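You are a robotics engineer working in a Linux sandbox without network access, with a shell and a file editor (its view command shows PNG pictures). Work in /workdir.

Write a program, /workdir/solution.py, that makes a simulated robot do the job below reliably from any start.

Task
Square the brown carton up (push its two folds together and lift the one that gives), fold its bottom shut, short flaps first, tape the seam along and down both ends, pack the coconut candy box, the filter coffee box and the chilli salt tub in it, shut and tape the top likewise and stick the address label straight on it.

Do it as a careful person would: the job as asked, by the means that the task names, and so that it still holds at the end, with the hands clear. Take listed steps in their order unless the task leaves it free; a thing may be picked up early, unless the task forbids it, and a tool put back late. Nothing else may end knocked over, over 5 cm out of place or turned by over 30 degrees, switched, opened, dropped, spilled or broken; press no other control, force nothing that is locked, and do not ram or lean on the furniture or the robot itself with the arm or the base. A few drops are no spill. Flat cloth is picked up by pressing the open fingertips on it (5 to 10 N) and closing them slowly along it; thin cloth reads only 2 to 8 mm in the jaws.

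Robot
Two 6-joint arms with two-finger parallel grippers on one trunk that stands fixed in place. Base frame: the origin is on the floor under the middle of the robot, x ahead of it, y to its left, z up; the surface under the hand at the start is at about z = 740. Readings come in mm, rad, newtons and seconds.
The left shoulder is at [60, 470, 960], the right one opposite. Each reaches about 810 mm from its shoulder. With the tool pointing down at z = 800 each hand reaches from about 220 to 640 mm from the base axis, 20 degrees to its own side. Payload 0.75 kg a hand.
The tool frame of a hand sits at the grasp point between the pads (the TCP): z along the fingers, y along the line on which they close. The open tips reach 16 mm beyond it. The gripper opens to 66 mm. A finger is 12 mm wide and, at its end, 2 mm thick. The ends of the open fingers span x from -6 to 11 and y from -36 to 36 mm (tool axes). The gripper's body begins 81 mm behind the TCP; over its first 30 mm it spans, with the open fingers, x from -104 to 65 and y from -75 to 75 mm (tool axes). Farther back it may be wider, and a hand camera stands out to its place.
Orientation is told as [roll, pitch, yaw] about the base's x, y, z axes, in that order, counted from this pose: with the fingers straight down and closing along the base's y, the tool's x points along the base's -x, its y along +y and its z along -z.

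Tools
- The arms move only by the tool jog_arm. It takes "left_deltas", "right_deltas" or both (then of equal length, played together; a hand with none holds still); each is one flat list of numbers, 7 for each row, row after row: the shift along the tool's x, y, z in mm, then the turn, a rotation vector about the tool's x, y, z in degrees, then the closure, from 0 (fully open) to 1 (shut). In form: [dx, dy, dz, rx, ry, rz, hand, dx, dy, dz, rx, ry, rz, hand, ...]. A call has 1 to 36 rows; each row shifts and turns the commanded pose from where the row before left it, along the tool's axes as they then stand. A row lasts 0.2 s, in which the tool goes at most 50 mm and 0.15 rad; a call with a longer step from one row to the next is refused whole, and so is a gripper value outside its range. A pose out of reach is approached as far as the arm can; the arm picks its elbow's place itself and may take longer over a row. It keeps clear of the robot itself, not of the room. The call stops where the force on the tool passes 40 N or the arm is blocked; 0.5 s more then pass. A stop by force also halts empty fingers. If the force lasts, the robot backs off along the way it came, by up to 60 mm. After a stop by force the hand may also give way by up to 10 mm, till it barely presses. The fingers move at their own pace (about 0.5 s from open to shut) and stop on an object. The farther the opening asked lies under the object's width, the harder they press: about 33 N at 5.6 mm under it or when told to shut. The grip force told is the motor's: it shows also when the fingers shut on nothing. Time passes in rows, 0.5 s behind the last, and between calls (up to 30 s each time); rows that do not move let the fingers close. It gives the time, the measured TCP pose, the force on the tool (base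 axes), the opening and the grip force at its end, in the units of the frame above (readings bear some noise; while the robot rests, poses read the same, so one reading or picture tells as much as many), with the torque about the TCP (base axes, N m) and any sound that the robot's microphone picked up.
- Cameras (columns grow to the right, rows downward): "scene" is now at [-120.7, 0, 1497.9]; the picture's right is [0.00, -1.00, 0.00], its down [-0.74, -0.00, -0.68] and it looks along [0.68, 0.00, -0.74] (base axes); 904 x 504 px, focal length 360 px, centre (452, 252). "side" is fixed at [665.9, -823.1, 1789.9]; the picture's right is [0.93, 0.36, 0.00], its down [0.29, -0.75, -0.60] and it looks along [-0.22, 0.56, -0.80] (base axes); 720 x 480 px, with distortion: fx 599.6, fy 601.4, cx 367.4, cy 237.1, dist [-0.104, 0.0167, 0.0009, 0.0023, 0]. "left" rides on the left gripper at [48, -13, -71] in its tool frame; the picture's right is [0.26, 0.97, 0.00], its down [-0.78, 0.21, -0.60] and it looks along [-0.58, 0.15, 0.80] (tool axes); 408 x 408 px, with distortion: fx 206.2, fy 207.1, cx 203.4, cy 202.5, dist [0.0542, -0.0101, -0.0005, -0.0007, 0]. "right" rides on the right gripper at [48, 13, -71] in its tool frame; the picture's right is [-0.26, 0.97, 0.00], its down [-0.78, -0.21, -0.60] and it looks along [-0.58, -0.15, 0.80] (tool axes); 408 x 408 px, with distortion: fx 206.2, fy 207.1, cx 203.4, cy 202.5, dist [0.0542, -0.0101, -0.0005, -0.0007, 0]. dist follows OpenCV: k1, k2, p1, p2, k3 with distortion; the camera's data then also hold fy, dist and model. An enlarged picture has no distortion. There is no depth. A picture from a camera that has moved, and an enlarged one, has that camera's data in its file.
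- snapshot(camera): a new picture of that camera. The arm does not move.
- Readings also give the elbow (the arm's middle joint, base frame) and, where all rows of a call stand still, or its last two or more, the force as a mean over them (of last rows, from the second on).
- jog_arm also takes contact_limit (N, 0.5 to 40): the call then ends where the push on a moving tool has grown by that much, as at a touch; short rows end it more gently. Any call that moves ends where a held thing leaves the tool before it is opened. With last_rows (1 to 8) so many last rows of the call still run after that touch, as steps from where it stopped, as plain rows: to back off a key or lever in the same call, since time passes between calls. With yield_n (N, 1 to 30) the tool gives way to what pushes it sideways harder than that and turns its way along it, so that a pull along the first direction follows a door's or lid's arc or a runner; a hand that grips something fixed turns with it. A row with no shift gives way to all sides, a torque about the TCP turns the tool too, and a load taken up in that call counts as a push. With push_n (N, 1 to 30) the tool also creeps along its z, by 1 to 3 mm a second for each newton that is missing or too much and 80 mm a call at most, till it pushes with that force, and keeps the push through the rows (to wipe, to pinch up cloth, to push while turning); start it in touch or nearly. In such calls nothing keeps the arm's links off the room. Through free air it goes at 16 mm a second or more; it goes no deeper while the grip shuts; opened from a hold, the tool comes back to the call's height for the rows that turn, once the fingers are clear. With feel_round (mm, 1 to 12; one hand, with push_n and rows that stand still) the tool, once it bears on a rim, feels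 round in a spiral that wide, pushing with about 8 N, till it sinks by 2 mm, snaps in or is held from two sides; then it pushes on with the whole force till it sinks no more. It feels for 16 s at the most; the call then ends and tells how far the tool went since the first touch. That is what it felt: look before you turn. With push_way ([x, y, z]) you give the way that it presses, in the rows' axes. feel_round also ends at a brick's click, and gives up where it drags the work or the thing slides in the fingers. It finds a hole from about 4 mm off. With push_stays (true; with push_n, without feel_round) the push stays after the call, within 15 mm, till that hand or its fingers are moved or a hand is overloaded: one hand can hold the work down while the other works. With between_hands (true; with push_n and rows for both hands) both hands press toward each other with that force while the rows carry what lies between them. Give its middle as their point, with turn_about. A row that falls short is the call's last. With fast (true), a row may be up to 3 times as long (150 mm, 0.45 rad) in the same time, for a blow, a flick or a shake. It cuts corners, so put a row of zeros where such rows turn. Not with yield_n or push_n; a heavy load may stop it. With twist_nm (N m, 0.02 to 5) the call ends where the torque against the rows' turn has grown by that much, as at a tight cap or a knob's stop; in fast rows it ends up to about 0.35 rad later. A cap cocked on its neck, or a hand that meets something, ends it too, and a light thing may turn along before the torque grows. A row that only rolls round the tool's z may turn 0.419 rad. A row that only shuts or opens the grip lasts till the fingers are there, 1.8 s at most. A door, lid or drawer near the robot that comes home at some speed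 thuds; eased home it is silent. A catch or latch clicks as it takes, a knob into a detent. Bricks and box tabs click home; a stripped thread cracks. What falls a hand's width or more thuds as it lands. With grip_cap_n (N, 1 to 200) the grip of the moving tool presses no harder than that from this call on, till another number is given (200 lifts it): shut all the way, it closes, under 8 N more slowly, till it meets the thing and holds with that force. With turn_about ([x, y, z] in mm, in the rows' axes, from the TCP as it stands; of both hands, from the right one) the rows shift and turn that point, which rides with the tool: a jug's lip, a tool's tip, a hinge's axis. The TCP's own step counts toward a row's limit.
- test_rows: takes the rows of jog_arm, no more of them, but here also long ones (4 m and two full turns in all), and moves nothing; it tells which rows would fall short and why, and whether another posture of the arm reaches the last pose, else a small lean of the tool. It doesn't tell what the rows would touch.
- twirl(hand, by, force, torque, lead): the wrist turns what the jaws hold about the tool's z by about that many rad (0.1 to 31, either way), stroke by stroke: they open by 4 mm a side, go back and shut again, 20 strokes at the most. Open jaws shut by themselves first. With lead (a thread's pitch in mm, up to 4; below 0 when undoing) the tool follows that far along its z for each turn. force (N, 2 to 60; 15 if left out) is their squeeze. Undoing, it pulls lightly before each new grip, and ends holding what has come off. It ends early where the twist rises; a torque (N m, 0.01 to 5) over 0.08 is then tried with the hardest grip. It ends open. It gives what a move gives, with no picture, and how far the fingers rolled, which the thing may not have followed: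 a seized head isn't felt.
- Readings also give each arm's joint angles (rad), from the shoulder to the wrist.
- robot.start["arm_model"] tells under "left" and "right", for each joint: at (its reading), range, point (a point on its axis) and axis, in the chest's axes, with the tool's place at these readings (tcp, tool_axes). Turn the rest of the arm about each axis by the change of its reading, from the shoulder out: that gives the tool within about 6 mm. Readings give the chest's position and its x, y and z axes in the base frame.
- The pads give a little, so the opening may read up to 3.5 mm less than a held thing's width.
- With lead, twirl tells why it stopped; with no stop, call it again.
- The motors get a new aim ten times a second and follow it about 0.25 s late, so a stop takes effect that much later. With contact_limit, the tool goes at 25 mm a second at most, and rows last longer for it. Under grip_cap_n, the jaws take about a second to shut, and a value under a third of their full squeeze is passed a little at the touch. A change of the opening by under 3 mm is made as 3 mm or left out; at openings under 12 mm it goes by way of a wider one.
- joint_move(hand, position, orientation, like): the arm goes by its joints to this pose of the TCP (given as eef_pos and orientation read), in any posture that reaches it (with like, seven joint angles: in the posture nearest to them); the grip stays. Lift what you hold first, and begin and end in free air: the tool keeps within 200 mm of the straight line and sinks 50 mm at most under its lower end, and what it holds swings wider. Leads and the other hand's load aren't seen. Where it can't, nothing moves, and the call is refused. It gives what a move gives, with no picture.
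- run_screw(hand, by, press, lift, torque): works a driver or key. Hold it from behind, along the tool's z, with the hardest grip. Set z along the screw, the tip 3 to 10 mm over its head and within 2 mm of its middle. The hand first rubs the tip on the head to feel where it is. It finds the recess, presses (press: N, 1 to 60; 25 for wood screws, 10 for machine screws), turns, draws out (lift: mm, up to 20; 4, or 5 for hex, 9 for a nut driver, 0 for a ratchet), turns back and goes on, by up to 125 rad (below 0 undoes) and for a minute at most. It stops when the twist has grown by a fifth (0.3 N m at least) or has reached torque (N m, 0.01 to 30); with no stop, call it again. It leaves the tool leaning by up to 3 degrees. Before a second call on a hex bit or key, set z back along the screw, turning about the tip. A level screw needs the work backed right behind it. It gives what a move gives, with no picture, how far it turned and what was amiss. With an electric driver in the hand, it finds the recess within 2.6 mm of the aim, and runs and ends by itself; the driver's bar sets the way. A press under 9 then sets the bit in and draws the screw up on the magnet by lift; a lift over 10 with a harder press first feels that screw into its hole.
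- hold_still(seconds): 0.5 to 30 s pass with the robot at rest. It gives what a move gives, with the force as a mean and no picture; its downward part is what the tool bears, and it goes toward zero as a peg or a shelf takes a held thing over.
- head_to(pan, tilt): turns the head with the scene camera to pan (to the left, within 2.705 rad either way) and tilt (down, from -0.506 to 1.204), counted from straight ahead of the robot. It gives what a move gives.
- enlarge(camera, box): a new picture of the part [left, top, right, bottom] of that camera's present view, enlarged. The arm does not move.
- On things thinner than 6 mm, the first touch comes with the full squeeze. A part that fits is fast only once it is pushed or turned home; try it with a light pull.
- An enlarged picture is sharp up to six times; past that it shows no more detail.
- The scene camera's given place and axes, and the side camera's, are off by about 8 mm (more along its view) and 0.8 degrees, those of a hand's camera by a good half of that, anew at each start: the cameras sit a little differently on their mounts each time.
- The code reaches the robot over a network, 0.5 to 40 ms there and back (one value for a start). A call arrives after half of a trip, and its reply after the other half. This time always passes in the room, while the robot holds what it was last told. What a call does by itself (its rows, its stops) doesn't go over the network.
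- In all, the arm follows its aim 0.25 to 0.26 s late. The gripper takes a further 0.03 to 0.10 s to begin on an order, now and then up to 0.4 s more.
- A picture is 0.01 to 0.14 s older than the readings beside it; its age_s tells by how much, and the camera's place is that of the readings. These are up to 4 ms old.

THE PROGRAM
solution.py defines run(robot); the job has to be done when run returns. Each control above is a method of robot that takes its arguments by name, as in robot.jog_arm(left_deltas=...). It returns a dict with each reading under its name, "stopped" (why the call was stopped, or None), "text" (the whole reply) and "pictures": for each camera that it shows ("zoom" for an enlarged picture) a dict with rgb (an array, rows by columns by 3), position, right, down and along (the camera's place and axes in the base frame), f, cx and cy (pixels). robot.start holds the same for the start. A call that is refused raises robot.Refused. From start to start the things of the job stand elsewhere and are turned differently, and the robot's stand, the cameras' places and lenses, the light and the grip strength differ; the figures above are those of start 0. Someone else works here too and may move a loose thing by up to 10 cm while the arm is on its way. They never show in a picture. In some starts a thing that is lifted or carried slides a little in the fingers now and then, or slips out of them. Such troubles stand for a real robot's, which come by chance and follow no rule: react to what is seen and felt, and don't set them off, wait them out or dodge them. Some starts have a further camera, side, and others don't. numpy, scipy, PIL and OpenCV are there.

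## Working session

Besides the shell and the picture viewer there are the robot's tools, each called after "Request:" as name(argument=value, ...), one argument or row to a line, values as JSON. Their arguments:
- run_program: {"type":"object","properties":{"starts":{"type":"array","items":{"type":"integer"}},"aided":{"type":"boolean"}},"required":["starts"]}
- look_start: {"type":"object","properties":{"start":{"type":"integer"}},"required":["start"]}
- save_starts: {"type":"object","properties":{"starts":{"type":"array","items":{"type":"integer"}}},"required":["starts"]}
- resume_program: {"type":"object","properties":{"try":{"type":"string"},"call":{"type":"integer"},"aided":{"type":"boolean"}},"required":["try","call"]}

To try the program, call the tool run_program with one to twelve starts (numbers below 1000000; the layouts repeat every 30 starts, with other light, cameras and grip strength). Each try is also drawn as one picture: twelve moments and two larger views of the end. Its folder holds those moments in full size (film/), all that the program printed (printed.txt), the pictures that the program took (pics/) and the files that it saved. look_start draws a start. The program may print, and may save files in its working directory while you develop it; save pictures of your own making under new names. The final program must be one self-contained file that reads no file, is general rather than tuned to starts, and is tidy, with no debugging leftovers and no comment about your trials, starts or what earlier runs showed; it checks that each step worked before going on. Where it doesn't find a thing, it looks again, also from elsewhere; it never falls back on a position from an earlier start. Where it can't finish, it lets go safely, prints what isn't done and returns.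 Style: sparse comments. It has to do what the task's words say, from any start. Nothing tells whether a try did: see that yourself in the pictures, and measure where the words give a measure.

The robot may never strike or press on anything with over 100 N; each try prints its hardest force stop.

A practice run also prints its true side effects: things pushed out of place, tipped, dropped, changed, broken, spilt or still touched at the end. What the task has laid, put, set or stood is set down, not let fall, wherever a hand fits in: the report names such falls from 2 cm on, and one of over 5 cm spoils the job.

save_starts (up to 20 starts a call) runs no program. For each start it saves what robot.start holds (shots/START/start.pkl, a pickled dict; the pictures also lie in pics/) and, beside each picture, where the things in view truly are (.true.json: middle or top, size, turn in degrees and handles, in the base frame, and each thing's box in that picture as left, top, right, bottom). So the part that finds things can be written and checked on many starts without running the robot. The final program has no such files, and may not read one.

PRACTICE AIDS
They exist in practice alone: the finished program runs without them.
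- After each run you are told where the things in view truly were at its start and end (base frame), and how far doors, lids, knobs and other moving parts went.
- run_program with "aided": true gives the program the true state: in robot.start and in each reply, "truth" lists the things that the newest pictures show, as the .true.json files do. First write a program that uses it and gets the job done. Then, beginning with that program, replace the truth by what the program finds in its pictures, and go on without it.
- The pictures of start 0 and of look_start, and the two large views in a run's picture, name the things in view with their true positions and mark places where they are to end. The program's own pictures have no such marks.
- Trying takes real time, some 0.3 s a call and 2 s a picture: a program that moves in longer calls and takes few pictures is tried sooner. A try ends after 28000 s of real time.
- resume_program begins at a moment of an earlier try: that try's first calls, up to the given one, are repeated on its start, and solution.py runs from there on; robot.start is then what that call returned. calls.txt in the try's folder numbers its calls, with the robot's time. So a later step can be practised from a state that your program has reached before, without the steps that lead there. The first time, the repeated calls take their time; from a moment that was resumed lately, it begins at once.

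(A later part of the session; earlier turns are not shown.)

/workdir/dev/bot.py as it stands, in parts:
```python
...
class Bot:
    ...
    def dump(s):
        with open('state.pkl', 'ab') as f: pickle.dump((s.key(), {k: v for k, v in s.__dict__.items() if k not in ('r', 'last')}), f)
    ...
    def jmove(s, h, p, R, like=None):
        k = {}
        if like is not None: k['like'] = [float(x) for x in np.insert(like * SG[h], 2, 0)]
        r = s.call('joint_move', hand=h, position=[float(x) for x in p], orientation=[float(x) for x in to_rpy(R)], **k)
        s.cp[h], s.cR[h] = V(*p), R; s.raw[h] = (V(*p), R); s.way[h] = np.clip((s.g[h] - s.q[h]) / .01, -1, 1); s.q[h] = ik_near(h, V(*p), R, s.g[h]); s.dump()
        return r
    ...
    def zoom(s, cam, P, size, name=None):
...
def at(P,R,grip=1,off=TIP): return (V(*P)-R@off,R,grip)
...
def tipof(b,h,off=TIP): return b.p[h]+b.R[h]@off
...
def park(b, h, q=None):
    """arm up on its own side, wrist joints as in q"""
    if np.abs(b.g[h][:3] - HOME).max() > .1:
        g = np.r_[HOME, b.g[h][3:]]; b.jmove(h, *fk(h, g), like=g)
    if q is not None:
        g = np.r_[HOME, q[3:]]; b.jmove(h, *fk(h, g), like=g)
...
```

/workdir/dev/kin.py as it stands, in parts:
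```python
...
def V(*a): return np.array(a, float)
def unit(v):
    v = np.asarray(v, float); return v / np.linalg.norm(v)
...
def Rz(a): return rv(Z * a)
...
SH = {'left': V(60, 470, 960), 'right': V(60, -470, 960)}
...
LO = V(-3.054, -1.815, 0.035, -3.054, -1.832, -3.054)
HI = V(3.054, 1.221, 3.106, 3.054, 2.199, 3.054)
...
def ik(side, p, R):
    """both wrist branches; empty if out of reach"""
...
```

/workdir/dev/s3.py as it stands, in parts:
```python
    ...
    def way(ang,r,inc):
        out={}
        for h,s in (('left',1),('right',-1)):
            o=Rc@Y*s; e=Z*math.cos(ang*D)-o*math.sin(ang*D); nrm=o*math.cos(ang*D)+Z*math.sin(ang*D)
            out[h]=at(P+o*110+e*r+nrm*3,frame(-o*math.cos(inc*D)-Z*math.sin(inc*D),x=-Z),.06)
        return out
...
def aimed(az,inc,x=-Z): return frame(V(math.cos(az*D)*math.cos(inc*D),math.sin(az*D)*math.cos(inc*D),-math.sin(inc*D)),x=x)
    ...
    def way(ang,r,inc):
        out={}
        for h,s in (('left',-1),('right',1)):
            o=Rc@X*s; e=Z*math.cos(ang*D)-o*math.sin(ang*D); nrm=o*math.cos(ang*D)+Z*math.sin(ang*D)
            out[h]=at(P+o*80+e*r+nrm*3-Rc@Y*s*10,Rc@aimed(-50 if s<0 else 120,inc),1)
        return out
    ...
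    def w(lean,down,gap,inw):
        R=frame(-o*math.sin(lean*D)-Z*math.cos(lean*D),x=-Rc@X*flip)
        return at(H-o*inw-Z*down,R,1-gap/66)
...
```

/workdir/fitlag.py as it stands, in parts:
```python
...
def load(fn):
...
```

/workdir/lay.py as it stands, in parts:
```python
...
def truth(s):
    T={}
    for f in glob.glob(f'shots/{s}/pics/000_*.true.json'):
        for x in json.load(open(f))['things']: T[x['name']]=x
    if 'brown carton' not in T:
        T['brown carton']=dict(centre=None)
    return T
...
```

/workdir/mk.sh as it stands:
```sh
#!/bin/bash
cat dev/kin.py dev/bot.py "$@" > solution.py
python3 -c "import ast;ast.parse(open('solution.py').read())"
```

Request:
resume_program(
  try="runs/034_start16",
  call=93,
  aided=true,
)

```text
start 16: the program ran to its end; ended at 224 s after 61 calls; force stops 0; side effects: parcel back bottom is still touched; parcel front bottom is still touched; picture: runs/048_start16/film.png
truly, at the start (base frame, mm): brown carton middle [450.0, -120.0, 742.0], turned -90.0 degrees; coconut candy box middle [414.0, 209.0, 757.0], turned 0.0 degrees; brown carton inside top [405.0, -120.0, 823.0], turned -90.0 degrees; filter coffee box middle [431.0, 281.0, 760.0], turned 179.0 degrees; chilli salt tub middle [314.0, 302.0, 763.0], turned 32.0 degrees; address label middle [555.0, 160.0, 815.0], turned -90.0 degrees; brown carton left bottom flap middle [363.0, -90.0, 748.0], turned to 0.0 degrees (shut 90.0, open 0.0); brown carton front bottom flap middle [359.0, -120.0, 742.0], turned to 0.0 degrees (shut 90.0, open 0.0); brown carton left wall middle [450.0, -90.0, 748.0], turned to 2.0 degrees (shut 90.0, open 0.0); brown carton back bottom flap middle [359.0, -280.0, 751.0], turned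 to 0.0 degrees (shut 90.0, open 0.0); brown carton left top flap middle [537.0, -90.0, 748.0], turned to 0.0 degrees (shut 90.0, open 0.0); brown carton back wall middle [450.0, -280.0, 751.0], turned to 178.0 degrees (shut 90.0, open 0.0); brown carton right bottom flap middle [363.0, -310.0, 745.0], turned to -0.0 degrees (shut 90.0, open 0.0); brown carton front top flap middle [541.0, -120.0, 742.0], turned to 0.0 degrees (shut 90.0, open 0.0); label feeder middle [581.0, 160.0, 777.0], turned -90.0 degrees; brown carton right wall middle [450.0, -310.0, 745.0], turned to 2.0 degrees (shut 90.0, open 0.0)
truly, at the end (base frame, mm): brown carton middle [245.0, -145.0, 868.0], turned -91.0 degrees; coconut candy box middle [414.0, 209.0, 757.0], turned 0.0 degrees; filter coffee box middle [431.0, 281.0, 760.0], turned 179.0 degrees; chilli salt tub middle [314.0, 302.0, 763.0], turned 32.0 degrees; address label middle [555.0, 160.0, 815.0], turned -90.0 degrees; brown carton back bottom flap middle [405.0, -154.0, 963.0], turned to 0.7 degrees (shut 90.0, open 0.0); brown carton front bottom flap middle [243.0, -144.0, 959.0], turned to 0.7 degrees (shut 90.0, open 0.0); brown carton back wall middle [408.0, -155.0, 872.0], turned to 92.4 degrees (shut 90.0, open 0.0); brown carton right bottom flap middle [325.0, -221.0, 922.0], turned to 82.4 degrees (shut 90.0, open 0.0); brown carton left bottom flap middle [325.0, -77.0, 925.0], turned to 77.9 degrees (shut 90.0, open 0.0); brown carton right wall middle [324.0, -261.0, 870.0], turned to 87.6 degrees (shut 90.0, open 0.0); brown carton left wall middle [329.0, -38.0, 869.0], turned to 87.6 degrees (shut 90.0, open 0.0); brown carton back top flap middle [409.0, -155.0, 780.0], turned to 1.4 degrees (shut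 90.0, open 0.0); brown carton front top flap middle [248.0, -145.0, 776.0], turned to 1.3 degrees (shut 90.0, open 0.0); brown carton right top flap middle [326.0, -261.0, 783.0], turned to 1.4 degrees (shut 90.0, open 0.0); brown carton left top flap middle [331.0, -41.0, 782.0], turned to 3.3 degrees (shut 90.0, open 0.0)
truly, parts that move: brown carton left bottom flap turns from 90 (shut) to 0 (open) degrees: 0 at the start, 0 to 127.2 on the way, 77.9 at the end; brown carton front bottom flap turns from 90 (shut) to 0 (open) degrees: 0 at the start, -1.5 to 11.5 on the way, 0.7 at the end; brown carton left wall turns from 90 (shut) to 0 (open) degrees: 2 at the start, 2 to 91.6 on the way, 87.6 at the end; brown carton back bottom flap turns from 90 (shut) to 0 (open) degrees: 0 at the start, -0.6 to 13.8 on the way, 0.7 at the end; brown carton left top flap turns from 90 (shut) to 0 (open) degrees: 0 at the start, -0.2 to 3.3 on the way, 3.3 at the end; brown carton back wall turns from 90 (shut) to 0 (open) degrees: 178 at the start, 88.4 to 178 on the way, 92.4 at the end; brown carton right bottom flap turns from 90 (shut) to 0 (open) degrees: -0 at the start, -0 to 138 on the way, 82.4 at the end; brown carton front top flap turns from 90 (shut) to 0 (open) degrees: 0 at the start, 0 to 1.9 on the way, 1.3 at the end
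restored ../034_start16/state.pkl 93 ['crack', 'square', 'stand', 'shorts']
43 127.5
STOPPED 105 stopped in row 1 (right hand): the held thing left the tool; the commanded pose is now the measured one
40 131.3
STOPPED 107 stopped in row 3 (right hand): the held thing left the tool; the commanded pose is now the measured one
37 133.5
STOPPED 109 stopped in row 2 (right hand): the held thing left the tool; the commanded pose is now the measured one
34 138.0
   ang bbf=-1 btf=1 bw=90 fbf=-1 ftf=1 lbf=52 ltf=-0 lw=90 rbf=83 rtf=-0 rw=90 | C [269.0, -140.0, 871.0] {'yaw': -94.0, 'tilt': 90}
STOPPED 119 stopped in row 4 (right hand): the held thing left the tool; the commanded pose is now the measured one
43 111.7
STOPPED 121 stopped in row 3 (right hand): the held thing left the tool; the commanded pose is now the measured one
40 115.1
37 118.4
34 121.7
STOPPED 127 stopped in row 1 (right hand): the held thing left the tool; the commanded pose is now the measured one
31 127.2
   ang bbf=-1 btf=0 bw=92 fbf=-1 ftf=1 lbf=76 ltf=-0 lw=88 rbf=82 rtf=-0 rw=88 | C [267.0, -137.0, 871.0] {'yaw': -93.0, 'tilt': 90}
MARK crease2 call 133 t 197.7
l [ 1.  0. -1.] F [-2. 11. -1.] r [ 1.  0. 11.] F [14.  3. -2.]
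10 l [-16.  -5.  -2.] F [-6. 11.  1.] r [ 6. -6.  9.] F [15.  2. -1.]   ang bbf=8 btf=0 bw=91 fbf=7 ftf=1 lbf=76 ltf=-0 lw=89 rbf=82 rtf=0 rw=89 | C [258.0, -141.0, 872.0] {'yaw': -94.0, 'tilt': 90}
30 l [-40. -15.   2.] F [-10.  11.   4.] r [ 15. -11.  15.] F [18.  1.  2.]   ang bbf=11 btf=0 bw=90 fbf=11 ftf=1 lbf=76 ltf=-0 lw=90 rbf=82 rtf=0 rw=90 | C [252.0, -152.0, 871.0] {'yaw': -92.0, 'tilt': 89}
50 l [-56. -23.   9.] F [-14.  13.   6.] r [ 24. -14.  24.] F [21. -0.  7.]   ang bbf=11 btf=1 bw=90 fbf=11 ftf=1 lbf=76 ltf=-0 lw=90 rbf=82 rtf=1 rw=90 | C [249.0, -159.0, 867.0] {'yaw': -92.0, 'tilt': 89}
70 l [-70. -30.  16.] F [-17.  12.   8.] r [ 33. -16.  33.] F [25.  2. 12.]   ang bbf=12 btf=1 bw=90 fbf=11 ftf=1 lbf=76 ltf=-0 lw=90 rbf=82 rtf=3 rw=90 | C [247.0, -162.0, 867.0] {'yaw': -91.0, 'tilt': 89}
   ang bbf=12 btf=1 bw=90 fbf=11 ftf=1 lbf=76 ltf=-0 lw=90 rbf=82 rtf=3 rw=90 | C [247.0, -161.0, 867.0] {'yaw': -91.0, 'tilt': 89}
   ang bbf=1 btf=1 bw=92 fbf=1 ftf=1 lbf=78 ltf=3 lw=88 rbf=82 rtf=1 rw=88 | C [245.0, -145.0, 868.0] {'yaw': -91.0, 'tilt': 89}
MARK longs call 154 t 224.2
```

```bash
cd /workdir
python3 - <<'E'
import json,glob,os,numpy as np
from lay import truth
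np.set_printoptions(precision=0,suppress=True,linewidth=200)
print('side',[s for s in range(30) if os.path.exists(f'shots/{s}/pics/000_side.png')])
A={}
for s in range(30):
    T=truth(s)
    for k in ('coconut candy box','filter coffee box','chilli salt tub','address label','red tape gun','brown carton'):
        if k in T: A.setdefault(k,[]).append(T[k]['centre'][:2]+[T[k]['yaw']])
    g=T['red tape gun']; a=np.radians(g['yaw']); R=np.array([[np.cos(a),-np.sin(a)],[np.sin(a),np.cos(a)]])
    pts=np.array([(-153,-6),(-153,-28),(152,-50),(140,-62)]+[(35+54*np.cos(t),9+54*np.sin(t)) for t in np.linspace(0,6.28,12)])@R.T+g['centre'][:2]
    A.setdefault('gun ymax,xmin,xmax',[]).append([pts[:,1].max(),pts[:,0].min(),pts[:,0].max()]); A.setdefault('handle',[]).append(g['handles'][0])
for k,v in A.items():
    v=np.array(v); print(k,len(v),v.min(0),v.max(0))
for k in ('coconut candy box','filter coffee box','chilli salt tub'):
    v=np.array(A[k]); print(k,np.sort(np.hypot(v[:,0]-60,v[:,1]-470))[[0,1,-3,-2,-1]],np.sort(v[:,1])[:6], np.sort((v[:,2]+90)%180-90)[::3])
print(np.sort(np.array(A['gun ymax,xmin,xmax'])[:,0])[-8:], np.sort(np.array(A['red tape gun'])[:,2]))
E
```

```text
side [0, 1, 2, 3, 4, 5, 6, 7, 8, 9, 10, 11, 12, 13, 14, 15, 16, 17, 18, 19, 20, 21, 22, 23, 24, 25, 26, 27, 28, 29]Traceback (most recent call last):
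  File "<stdin>", line 10, in <module>
KeyError: 'red tape gun'
```

```bash
cd /workdir; cat lay.py | head -20; python3 - <<'E'
import json,glob,os,numpy as np
np.set_printoptions(precision=0,suppress=True,linewidth=200)
A={}
for s in range(30):
    T={}
    for f in glob.glob(f'shots/{s}/pics/*.true.json'):
        d=json.load(open(f))
        for t in (d if isinstance(d,list) else d['things']): T[t['name']]=t
    for k in ('coconut candy box','filter coffee box','chilli salt tub','address label','red tape gun','brown carton'):
        if k in T: A.setdefault(k,[]).append(T[k]['centre'][:2]+[T[k]['yaw']])
    if 'red tape gun' not in T: continue
    g=T['red tape gun']; a=np.radians(g['yaw']); R=np.array([[np.cos(a),-np.sin(a)],[np.sin(a),np.cos(a)]])
    pts=np.array([(-153,-6),(-153,-28),(152,-50),(140,-62)]+[(35+54*np.cos(t),9+54*np.sin(t)) for t in np.linspace(0,6.28,12)])@R.T+g['centre'][:2]
    A.setdefault('gun ymax,xmin,xmax',[]).append([pts[:,1].max(),pts[:,0].min(),pts[:,0].max()]); A.setdefault('handle',[]).append(g['handles'][0])
for k,v in A.items():
    v=np.array(v); print(k,len(v),v.min(0),v.max(0))
for k in ('coconut candy box','filter coffee box','chilli salt tub'):
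    v=np.array(A[k]); print(k,np.sort(np.hypot(v[:,0]-60,v[:,1]-470))[[0,1,-3,-2,-1]],np.sort(v[:,1])[:6], np.sort((v[:,2]+90)%180-90)[::3])
print(np.sort(np.array(A['gun ymax,xmin,xmax'])[:,0])[-8:], np.sort(np.array(A['red tape gun'])[:,2]))
E
```

```text
import pickle, json, numpy as np, cv2, glob
def truth(s):
    T={}
    for f in glob.glob(f'shots/{s}/pics/000_*.true.json'):
        for x in json.load(open(f))['things']: T[x['name']]=x
    if 'brown carton' not in T:
        T['brown carton']=dict(centre=None)
    return T
if __name__=='__main__':
    W,H=300,150; im=np.full((H*6,W*5,3),255,np.uint8); names=set()
    for s in range(30):
        T=truth(s); names|=set(T); ox,oy=(s%5)*W,(s//5)*H
        P=lambda p:(int(ox+(450-p[1])/4),int(oy+(740-p[0])/4))
        def rect(c,yaw,x0,x1,y0,y1,col):
            a=np.radians(yaw); R=np.array([[np.cos(a),-np.sin(a)],[np.sin(a),np.cos(a)]])
            cv2.polylines(im,[np.array([P(np.array(c[:2])+R@q) for q in ((x0,y0),(x1,y0),(x1,y1),(x0,y1))])],True,col,1)
        for n,col in (('coconut candy box',(0,150,0)),('filter coffee box',(0,0,200)),('chilli salt tub',(0,140,255)),('address label',(0,0,0))):
            if n in T: t=T[n]; rect(t['centre'],t['yaw'],-t['size'][0]/2,t['size'][0]/2,-t['size'][1]/2,t['size'][1]/2,col)
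        t=T['brown carton']
        if t['centre']: rect(t['centre'],t['yaw'],-110,270,-131,131,(30,80,140))
coconut candy box 30 [ 314.   19. -179.] [573. 339. 177.]
filter coffee box 30 [ 253.   37. -174.] [560. 370. 179.]
chilli salt tub 30 [ 282.   58. -176.] [576. 395. 159.]
address label 30 [ 456.   79. -115.] [658. 268. -67.]
brown carton 28 [ 317. -176. -106.] [465.  -7. -57.]
red tape gun 1 [ 533. -502.   28.] [ 533. -502.   28.]
gun ymax,xmin,xmax 1 [-424.  401.  691.] [-424.  401.  691.]
handle 1 [ 459. -562.  769.] [ 459. -562.  769.]
coconut candy box [332. 362. 642. 651. 669.] [19. 39. 41. 44. 45. 52.] [-89. -47. -21. -12.  -9.   0.   0.   8.  16.  78.]
filter coffee box [275. 281. 517. 531. 661.] [ 37.  49.  67.  81. 145. 145.] [-83. -51. -28. -11.  -1.   0.   6.  23.  40.  79.]
chilli salt tub [278. 299. 598. 613. 654.] [58. 68. 68. 83. 95. 96.] [-90. -70. -49. -21.  -5.   9.  16.  38.  55.  79.]
[-424.] [28.]
```

```bash
cd /workdir; cat > dev/e11.py <<'E'
def run(robot):
    b=Bot(robot); rng=np.random.default_rng(int(b.p['left'][0]*10)); out=[]
    park(b,'left'); park(b,'right')
    def keep(c,name,box=None):
        Image.fromarray(c['rgb']).save(name+'.png'); d={k:v for k,v in c.items() if k!='rgb'}; d['name']=name; return d
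    ref=[]
    for c in ('scene','side'):
        if c in b.cams:
            for k,P in enumerate((V(420,200,760),V(420,-120,760),V(450,-500,760))):
                ref.append((c,keep(b.zoom(c,P,420),f'ref_{c}{k}')))
    T=dict(b.T)
    for h in SH:
        n=0
        while n<22:
            P=V(rng.uniform(300,470),rng.uniform(-200,330) if h=='left' else rng.uniform(-520,-30),rng.uniform(860,960))
            inc=rng.uniform(5,90); d=P-SH[h]; az=math.degrees(math.atan2(d[1],d[0]))+rng.uniform(-50,50)
            R=aimed(az,inc)@Rz(rng.uniform(-100,100)*D); w=at(P,R,0)
            pts=w[0]+np.array([(0,75,-75),(0,-75,-75),(-110,0,-96),(-110,0,-138),(65,0,-72),(0,36,16),(0,-36,16)])@R.T
            if pts[:,2].min()<860 or pts[:,0].max()>520: continue
            s=[q for q in ik(h,*w[:2]) if (q>LO+.2).all() and (q<HI-.2).all() and q[2]>.6 and abs(q[3])<2]
            if not s: continue
            view=unit(P-b.cams['scene']['position'])
            if view@R[:,2]>.72 or abs(view@R[:,1])>.8: continue
            try: b.jmove(h,*w[:2],like=s[0])
            except robot.Refused as e: print('refused',str(e)[:80]); continue
            rec=dict(h=h,g=b.g[h].copy(),p=b.p[h].copy(),R=b.R[h].copy(),w=b.w[h],way=b.way[h].copy(),pics={})
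            for c in ('scene','side'):
                if c in b.cams: rec['pics'][c]=keep(b.zoom(c,tipof(b,h),170),f'{h}{n}{c}')
            out.append(rec); n+=1
        park(b,h)
    pickle.dump((out,ref,T,b.cams,robot.start['arm_model']),open('cal.pkl','wb'))
E
./mk.sh dev/s3.py dev/e11.py
```

```text
(no output)
```

Request:
run_program(
  starts=[16,3,8,21],
  aided=true,
)

```text
start 16: the program ran to its end; ended at 146 s after 142 calls; force stops 0; side effects: none; picture: runs/049_start16/film.png
truly, at the start (base frame, mm): brown carton middle [450.0, -120.0, 742.0], turned -90.0 degrees; coconut candy box middle [414.0, 209.0, 757.0], turned 0.0 degrees; brown carton inside top [405.0, -120.0, 823.0], turned -90.0 degrees; filter coffee box middle [431.0, 281.0, 760.0], turned 179.0 degrees; chilli salt tub middle [314.0, 302.0, 763.0], turned 32.0 degrees; address label middle [555.0, 160.0, 815.0], turned -90.0 degrees; brown carton left bottom flap middle [363.0, -90.0, 748.0], turned to 0.0 degrees (shut 90.0, open 0.0); brown carton front bottom flap middle [359.0, -120.0, 742.0], turned to 0.0 degrees (shut 90.0, open 0.0); brown carton left wall middle [450.0, -90.0, 748.0], turned to 2.0 degrees (shut 90.0, open 0.0); brown carton back bottom flap middle [359.0, -280.0, 751.0], turned to 0.0 degrees (shut 90.0, open 0.0); brown carton left top flap middle [537.0, -90.0, 748.0], turned to 0.0 degrees (shut 90.0, open 0.0); brown carton back wall middle [450.0, -280.0, 751.0], turned to 178.0 degrees (shut 90.0, open 0.0); brown carton right bottom flap middle [363.0, -310.0, 745.0], turned to -0.0 degrees (shut 90.0, open 0.0); brown carton front top flap middle [541.0, -120.0, 742.0], turned to 0.0 degrees (shut 90.0, open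 0.0); label feeder middle [581.0, 160.0, 777.0], turned -90.0 degrees; brown carton right wall middle [450.0, -310.0, 745.0], turned to 2.0 degrees (shut 90.0, open 0.0)
truly, at the end (base frame, mm): brown carton middle [450.0, -120.0, 742.0], turned -90.0 degrees; coconut candy box middle [414.0, 209.0, 757.0], turned 0.0 degrees; brown carton inside top [405.0, -120.0, 823.0], turned -90.0 degrees; filter coffee box middle [431.0, 281.0, 760.0], turned 179.0 degrees; chilli salt tub middle [314.0, 302.0, 763.0], turned 32.0 degrees; address label middle [555.0, 160.0, 815.0], turned -90.0 degrees
truly, parts that move: brown carton left bottom flap turns from 90 (shut) to 0 (open) degrees: 0 at the start, 0 to 0 on the way, 0 at the end; brown carton front bottom flap turns from 90 (shut) to 0 (open) degrees: 0 at the start, 0 to 0 on the way, 0 at the end; brown carton left wall turns from 90 (shut) to 0 (open) degrees: 2 at the start, 2 to 2 on the way, 2 at the end; brown carton back bottom flap turns from 90 (shut) to 0 (open) degrees: 0 at the start, 0 to 0 on the way, 0 at the end; brown carton left top flap turns from 90 (shut) to 0 (open) degrees: 0 at the start, 0 to 0 on the way, 0 at the end; brown carton back wall turns from 90 (shut) to 0 (open) degrees: 178 at the start, 178 to 178 on the way, 178 at the end; brown carton right bottom flap turns from 90 (shut) to 0 (open) degrees: -0 at the start, -0 to -0 on the way, -0 at the end; brown carton front top flap turns from 90 (shut) to 0 (open) degrees: 0 at the start, 0 to 0 on the way, 0 at the end

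start 3: the program ran to its end; ended at 155 s after 142 calls; force stops 0; side effects: none; picture: runs/049_start3/film.png
truly, at the start (base frame, mm): brown carton middle [445.0, -114.0, 742.0], turned -63.0 degrees; coconut candy box middle [481.0, 100.0, 757.0], turned 166.0 degrees; brown carton inside top [405.0, -134.0, 823.0], turned -63.0 degrees; filter coffee box middle [428.0, 319.0, 760.0], turned -73.0 degrees; chilli salt tub middle [354.0, 140.0, 763.0], turned -51.0 degrees; address label middle [552.0, 235.0, 815.0], turned -103.0 degrees; brown carton left bottom flap middle [354.0, -126.0, 748.0], turned to 0.0 degrees (shut 90.0, open 0.0); brown carton front bottom flap middle [364.0, -155.0, 742.0], turned to 0.0 degrees (shut 90.0, open 0.0); brown carton left wall middle [432.0, -87.0, 748.0], turned to 2.0 degrees (shut 90.0, open 0.0); brown carton back bottom flap middle [436.0, -298.0, 751.0], turned to 0.0 degrees (shut 90.0, open 0.0); brown carton left top flap middle [510.0, -48.0, 748.0], turned to 0.0 degrees (shut 90.0, open 0.0); label feeder middle [577.0, 229.0, 777.0], turned -103.0 degrees; brown carton front top flap middle [527.0, -73.0, 742.0], turned to 0.0 degrees (shut 90.0, open 0.0); brown carton back wall middle [517.0, -257.0, 751.0], turned to 178.0 degrees (shut 90.0, open 0.0); brown carton right bottom flap middle [453.0, -323.0, 745.0], turned to -0.0 degrees (shut 90.0, open 0.0); brown carton right wall middle [531.0, -284.0, 745.0], turned to 2.0 degrees (shut 90.0, open 0.0)
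truly, at the end (base frame, mm): brown carton middle [445.0, -114.0, 742.0], turned -63.0 degrees; coconut candy box middle [481.0, 100.0, 757.0], turned 166.0 degrees; brown carton inside top [405.0, -134.0, 823.0], turned -63.0 degrees; filter coffee box middle [428.0, 319.0, 760.0], turned -73.0 degrees; chilli salt tub middle [354.0, 140.0, 763.0], turned -51.0 degrees; address label middle [552.0, 235.0, 815.0], turned -103.0 degrees; red tape gun middle [529.0, -446.0, 769.0], turned 3.0 degrees; brown carton right bottom flap middle [453.0, -323.0, 745.0], turned to -0.0 degrees (shut 90.0, open 0.0); brown carton back bottom flap middle [436.0, -298.0, 751.0], turned to 0.0 degrees (shut 90.0, open 0.0); brown carton right wall middle [531.0, -284.0, 745.0], turned to 2.0 degrees (shut 90.0, open 0.0); brown carton back wall middle [517.0, -257.0, 751.0], turned to 178.0 degrees (shut 90.0, open 0.0); brown carton right top flap middle [609.0, -244.0, 745.0], turned to -0.0 degrees (shut 90.0, open 0.0); brown carton back top flap middle [599.0, -215.0, 751.0], turned to 0.0 degrees (shut 90.0, open 0.0)
truly, parts that move: brown carton left bottom flap turns from 90 (shut) to 0 (open) degrees: 0 at the start, 0 to 0 on the way, 0 at the end; brown carton front bottom flap turns from 90 (shut) to 0 (open) degrees: 0 at the start, 0 to 0 on the way, 0 at the end; brown carton left wall turns from 90 (shut) to 0 (open) degrees: 2 at the start, 2 to 2 on the way, 2 at the end; brown carton back bottom flap turns from 90 (shut) to 0 (open) degrees: 0 at the start, 0 to 0 on the way, 0 at the end; brown carton left top flap turns from 90 (shut) to 0 (open) degrees: 0 at the start, 0 to 0 on the way, 0 at the end; brown carton front top flap turns from 90 (shut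) to 0 (open) degrees: 0 at the start, 0 to 0 on the way, 0 at the end; brown carton back wall turns from 90 (shut) to 0 (open) degrees: 178 at the start, 178 to 178 on the way, 178 at the end; brown carton right bottom flap turns from 90 (shut) to 0 (open) degrees: -0 at the start, -0 to -0 on the way, -0 at the end

start 8: the program ran to its end; ended at 147 s after 142 calls; force stops 0; side effects: none; picture: runs/049_start8/film.png
truly, at the start (base frame, mm): coconut candy box middle [340.0, 183.0, 757.0], turned -98.0 degrees; brown carton inside top [405.0, -70.0, 823.0], turned -90.0 degrees; filter coffee box middle [407.0, 370.0, 760.0], turned 150.0 degrees; chilli salt tub middle [477.0, 95.0, 763.0], turned -31.0 degrees; address label middle [555.0, 210.0, 815.0], turned -90.0 degrees; brown carton left bottom flap middle [363.0, -40.0, 748.0], turned to 0.0 degrees (shut 90.0, open 0.0); brown carton front bottom flap middle [359.0, -70.0, 742.0], turned to 0.0 degrees (shut 90.0, open 0.0); label feeder middle [581.0, 210.0, 777.0], turned -90.0 degrees; brown carton left wall middle [450.0, -40.0, 748.0], turned to 2.0 degrees (shut 90.0, open 0.0); brown carton back bottom flap middle [359.0, -230.0, 751.0], turned to 0.0 degrees (shut 90.0, open 0.0); brown carton back wall middle [450.0, -230.0, 751.0], turned to 178.0 degrees (shut 90.0, open 0.0); brown carton right bottom flap middle [363.0, -260.0, 745.0], turned to -0.0 degrees (shut 90.0, open 0.0); brown carton left top flap middle [537.0, -40.0, 748.0], turned to 0.0 degrees (shut 90.0, open 0.0); brown carton front top flap middle [541.0, -70.0, 742.0], turned to 0.0 degrees (shut 90.0, open 0.0); brown carton right wall middle [450.0, -260.0, 745.0], turned to 2.0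 degrees (shut 90.0, open 0.0); brown carton back top flap middle [541.0, -230.0, 751.0], turned to 0.0 degrees (shut 90.0, open 0.0)
truly, at the end (base frame, mm): coconut candy box middle [340.0, 183.0, 757.0], turned -98.0 degrees; brown carton inside top [405.0, -70.0, 823.0], turned -90.0 degrees; filter coffee box middle [407.0, 370.0, 760.0], turned 150.0 degrees; chilli salt tub middle [477.0, 95.0, 763.0], turned -31.0 degrees; address label middle [555.0, 210.0, 815.0], turned -90.0 degrees; label feeder middle [581.0, 210.0, 777.0], turned -90.0 degrees; red tape gun middle [469.0, -486.0, 769.0], turned 10.0 degrees
truly, parts that move: brown carton left bottom flap turns from 90 (shut) to 0 (open) degrees: 0 at the start, 0 to 0 on the way, 0 at the end; brown carton front bottom flap turns from 90 (shut) to 0 (open) degrees: 0 at the start, 0 to 0 on the way, 0 at the end; brown carton left wall turns from 90 (shut) to 0 (open) degrees: 2 at the start, 2 to 2 on the way, 2 at the end; brown carton back bottom flap turns from 90 (shut) to 0 (open) degrees: 0 at the start, 0 to 0 on the way, 0 at the end; brown carton back wall turns from 90 (shut) to 0 (open) degrees: 178 at the start, 178 to 178 on the way, 178 at the end; brown carton right bottom flap turns from 90 (shut) to 0 (open) degrees: -0 at the start, -0 to -0 on the way, -0 at the end; brown carton left top flap turns from 90 (shut) to 0 (open) degrees: 0 at the start, 0 to 0 on the way, 0 at the end; brown carton front top flap turns from 90 (shut) to 0 (open) degrees: 0 at the start, 0 to 0 on the way, 0 at the end

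start 21: the program ran to its end; ended at 141 s after 142 calls; force stops 0; side effects: none; picture: runs/049_start21/film.png
truly, at the start (base frame, mm): brown carton middle [450.0, -120.0, 742.0], turned -90.0 degrees; coconut candy box middle [370.0, 60.0, 757.0], turned 0.0 degrees; brown carton inside top [405.0, -120.0, 823.0], turned -90.0 degrees; filter coffee box middle [360.0, 145.0, 760.0], turned 0.0 degrees; chilli salt tub middle [314.0, 313.0, 763.0], turned 159.0 degrees; address label middle [555.0, 160.0, 815.0], turned -90.0 degrees; brown carton left bottom flap middle [363.0, -90.0, 748.0], turned to 0.0 degrees (shut 90.0, open 0.0); brown carton front bottom flap middle [359.0, -120.0, 742.0], turned to 0.0 degrees (shut 90.0, open 0.0); brown carton back bottom flap middle [359.0, -280.0, 751.0], turned to 0.0 degrees (shut 90.0, open 0.0); brown carton left wall middle [450.0, -90.0, 748.0], turned to 2.0 degrees (shut 90.0, open 0.0); brown carton right bottom flap middle [363.0, -310.0, 745.0], turned to -0.0 degrees (shut 90.0, open 0.0); brown carton back wall middle [450.0, -280.0, 751.0], turned to 178.0 degrees (shut 90.0, open 0.0); brown carton right wall middle [450.0, -310.0, 745.0], turned to 2.0 degrees (shut 90.0, open 0.0); label feeder middle [581.0, 160.0, 777.0], turned -90.0 degrees; brown carton left top flap middle [537.0, -90.0, 748.0], turned to 0.0 degrees (shut 90.0, open 0.0); brown carton front top flap middle [541.0, -120.0, 742.0], turned to 0.0 degrees (shut 90.0, open 0.0)
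truly, at the end (base frame, mm): brown carton middle [450.0, -120.0, 742.0], turned -90.0 degrees; coconut candy box middle [370.0, 60.0, 757.0], turned 0.0 degrees; brown carton inside top [405.0, -120.0, 823.0], turned -90.0 degrees; filter coffee box middle [360.0, 145.0, 760.0], turned 0.0 degrees; chilli salt tub middle [314.0, 313.0, 763.0], turned 159.0 degrees; address label middle [555.0, 160.0, 815.0], turned -90.0 degrees; brown carton back top flap middle [541.0, -280.0, 751.0], turned to 0.0 degrees (shut 90.0, open 0.0); brown carton right top flap middle [537.0, -310.0, 745.0], turned to -0.0 degrees (shut 90.0, open 0.0); brown carton back wall middle [450.0, -280.0, 751.0], turned to 178.0 degrees (shut 90.0, open 0.0); brown carton right wall middle [450.0, -310.0, 745.0], turned to 2.0 degrees (shut 90.0, open 0.0); label feeder middle [581.0, 160.0, 777.0], turned -90.0 degrees; red tape gun middle [469.0, -536.0, 769.0], turned 10.0 degrees; brown carton back bottom flap middle [359.0, -280.0, 751.0], turned to 0.0 degrees (shut 90.0, open 0.0); brown carton right bottom flap middle [363.0, -310.0, 745.0], turned to -0.0 degrees (shut 90.0, open 0.0)
truly, parts that move: brown carton left bottom flap turns from 90 (shut) to 0 (open) degrees: 0 at the start, 0 to 0 on the way, 0 at the end; brown carton front bottom flap turns from 90 (shut) to 0 (open) degrees: 0 at the start, 0 to 0 on the way, 0 at the end; brown carton back bottom flap turns from 90 (shut) to 0 (open) degrees: 0 at the start, 0 to 0 on the way, 0 at the end; brown carton left wall turns from 90 (shut) to 0 (open) degrees: 2 at the start, 2 to 2 on the way, 2 at the end; brown carton right bottom flap turns from 90 (shut) to 0 (open) degrees: -0 at the start, -0 to -0 on the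 way, -0 at the end; brown carton back wall turns from 90 (shut) to 0 (open) degrees: 178 at the start, 178 to 178 on the way, 178 at the end; brown carton right wall turns from 90 (shut) to 0 (open) degrees: 2 at the start, 2 to 2 on the way, 2 at the end; brown carton left top flap turns from 90 (shut) to 0 (open) degrees: 0 at the start, 0 to 0 on the way, 0 at the end
```

```bash
cd /workdir; ls; wc -l dev/*.py
```

```text
dev
fitk.py
fitlag.py
fitlag2.py
lay.py
mk.sh
mont.py
pics
runs
shots
solution.py
st.py
start0
t1.py
tab.py
v
  200 dev/bot.py
   20 dev/e1.py
   12 dev/e10.py
   31 dev/e11.py
   32 dev/e2.py
   24 dev/e3.py
   14 dev/e4.py
   17 dev/e5.py
   21 dev/e6.py
   29 dev/e7.py
   11 dev/e8.py
   15 dev/e9.py
   88 dev/kin.py
    2 dev/r.py
   22 dev/s1.py
   55 dev/s2.py
   57 dev/s3.py
  105 dev/s4.py
  755 total
```

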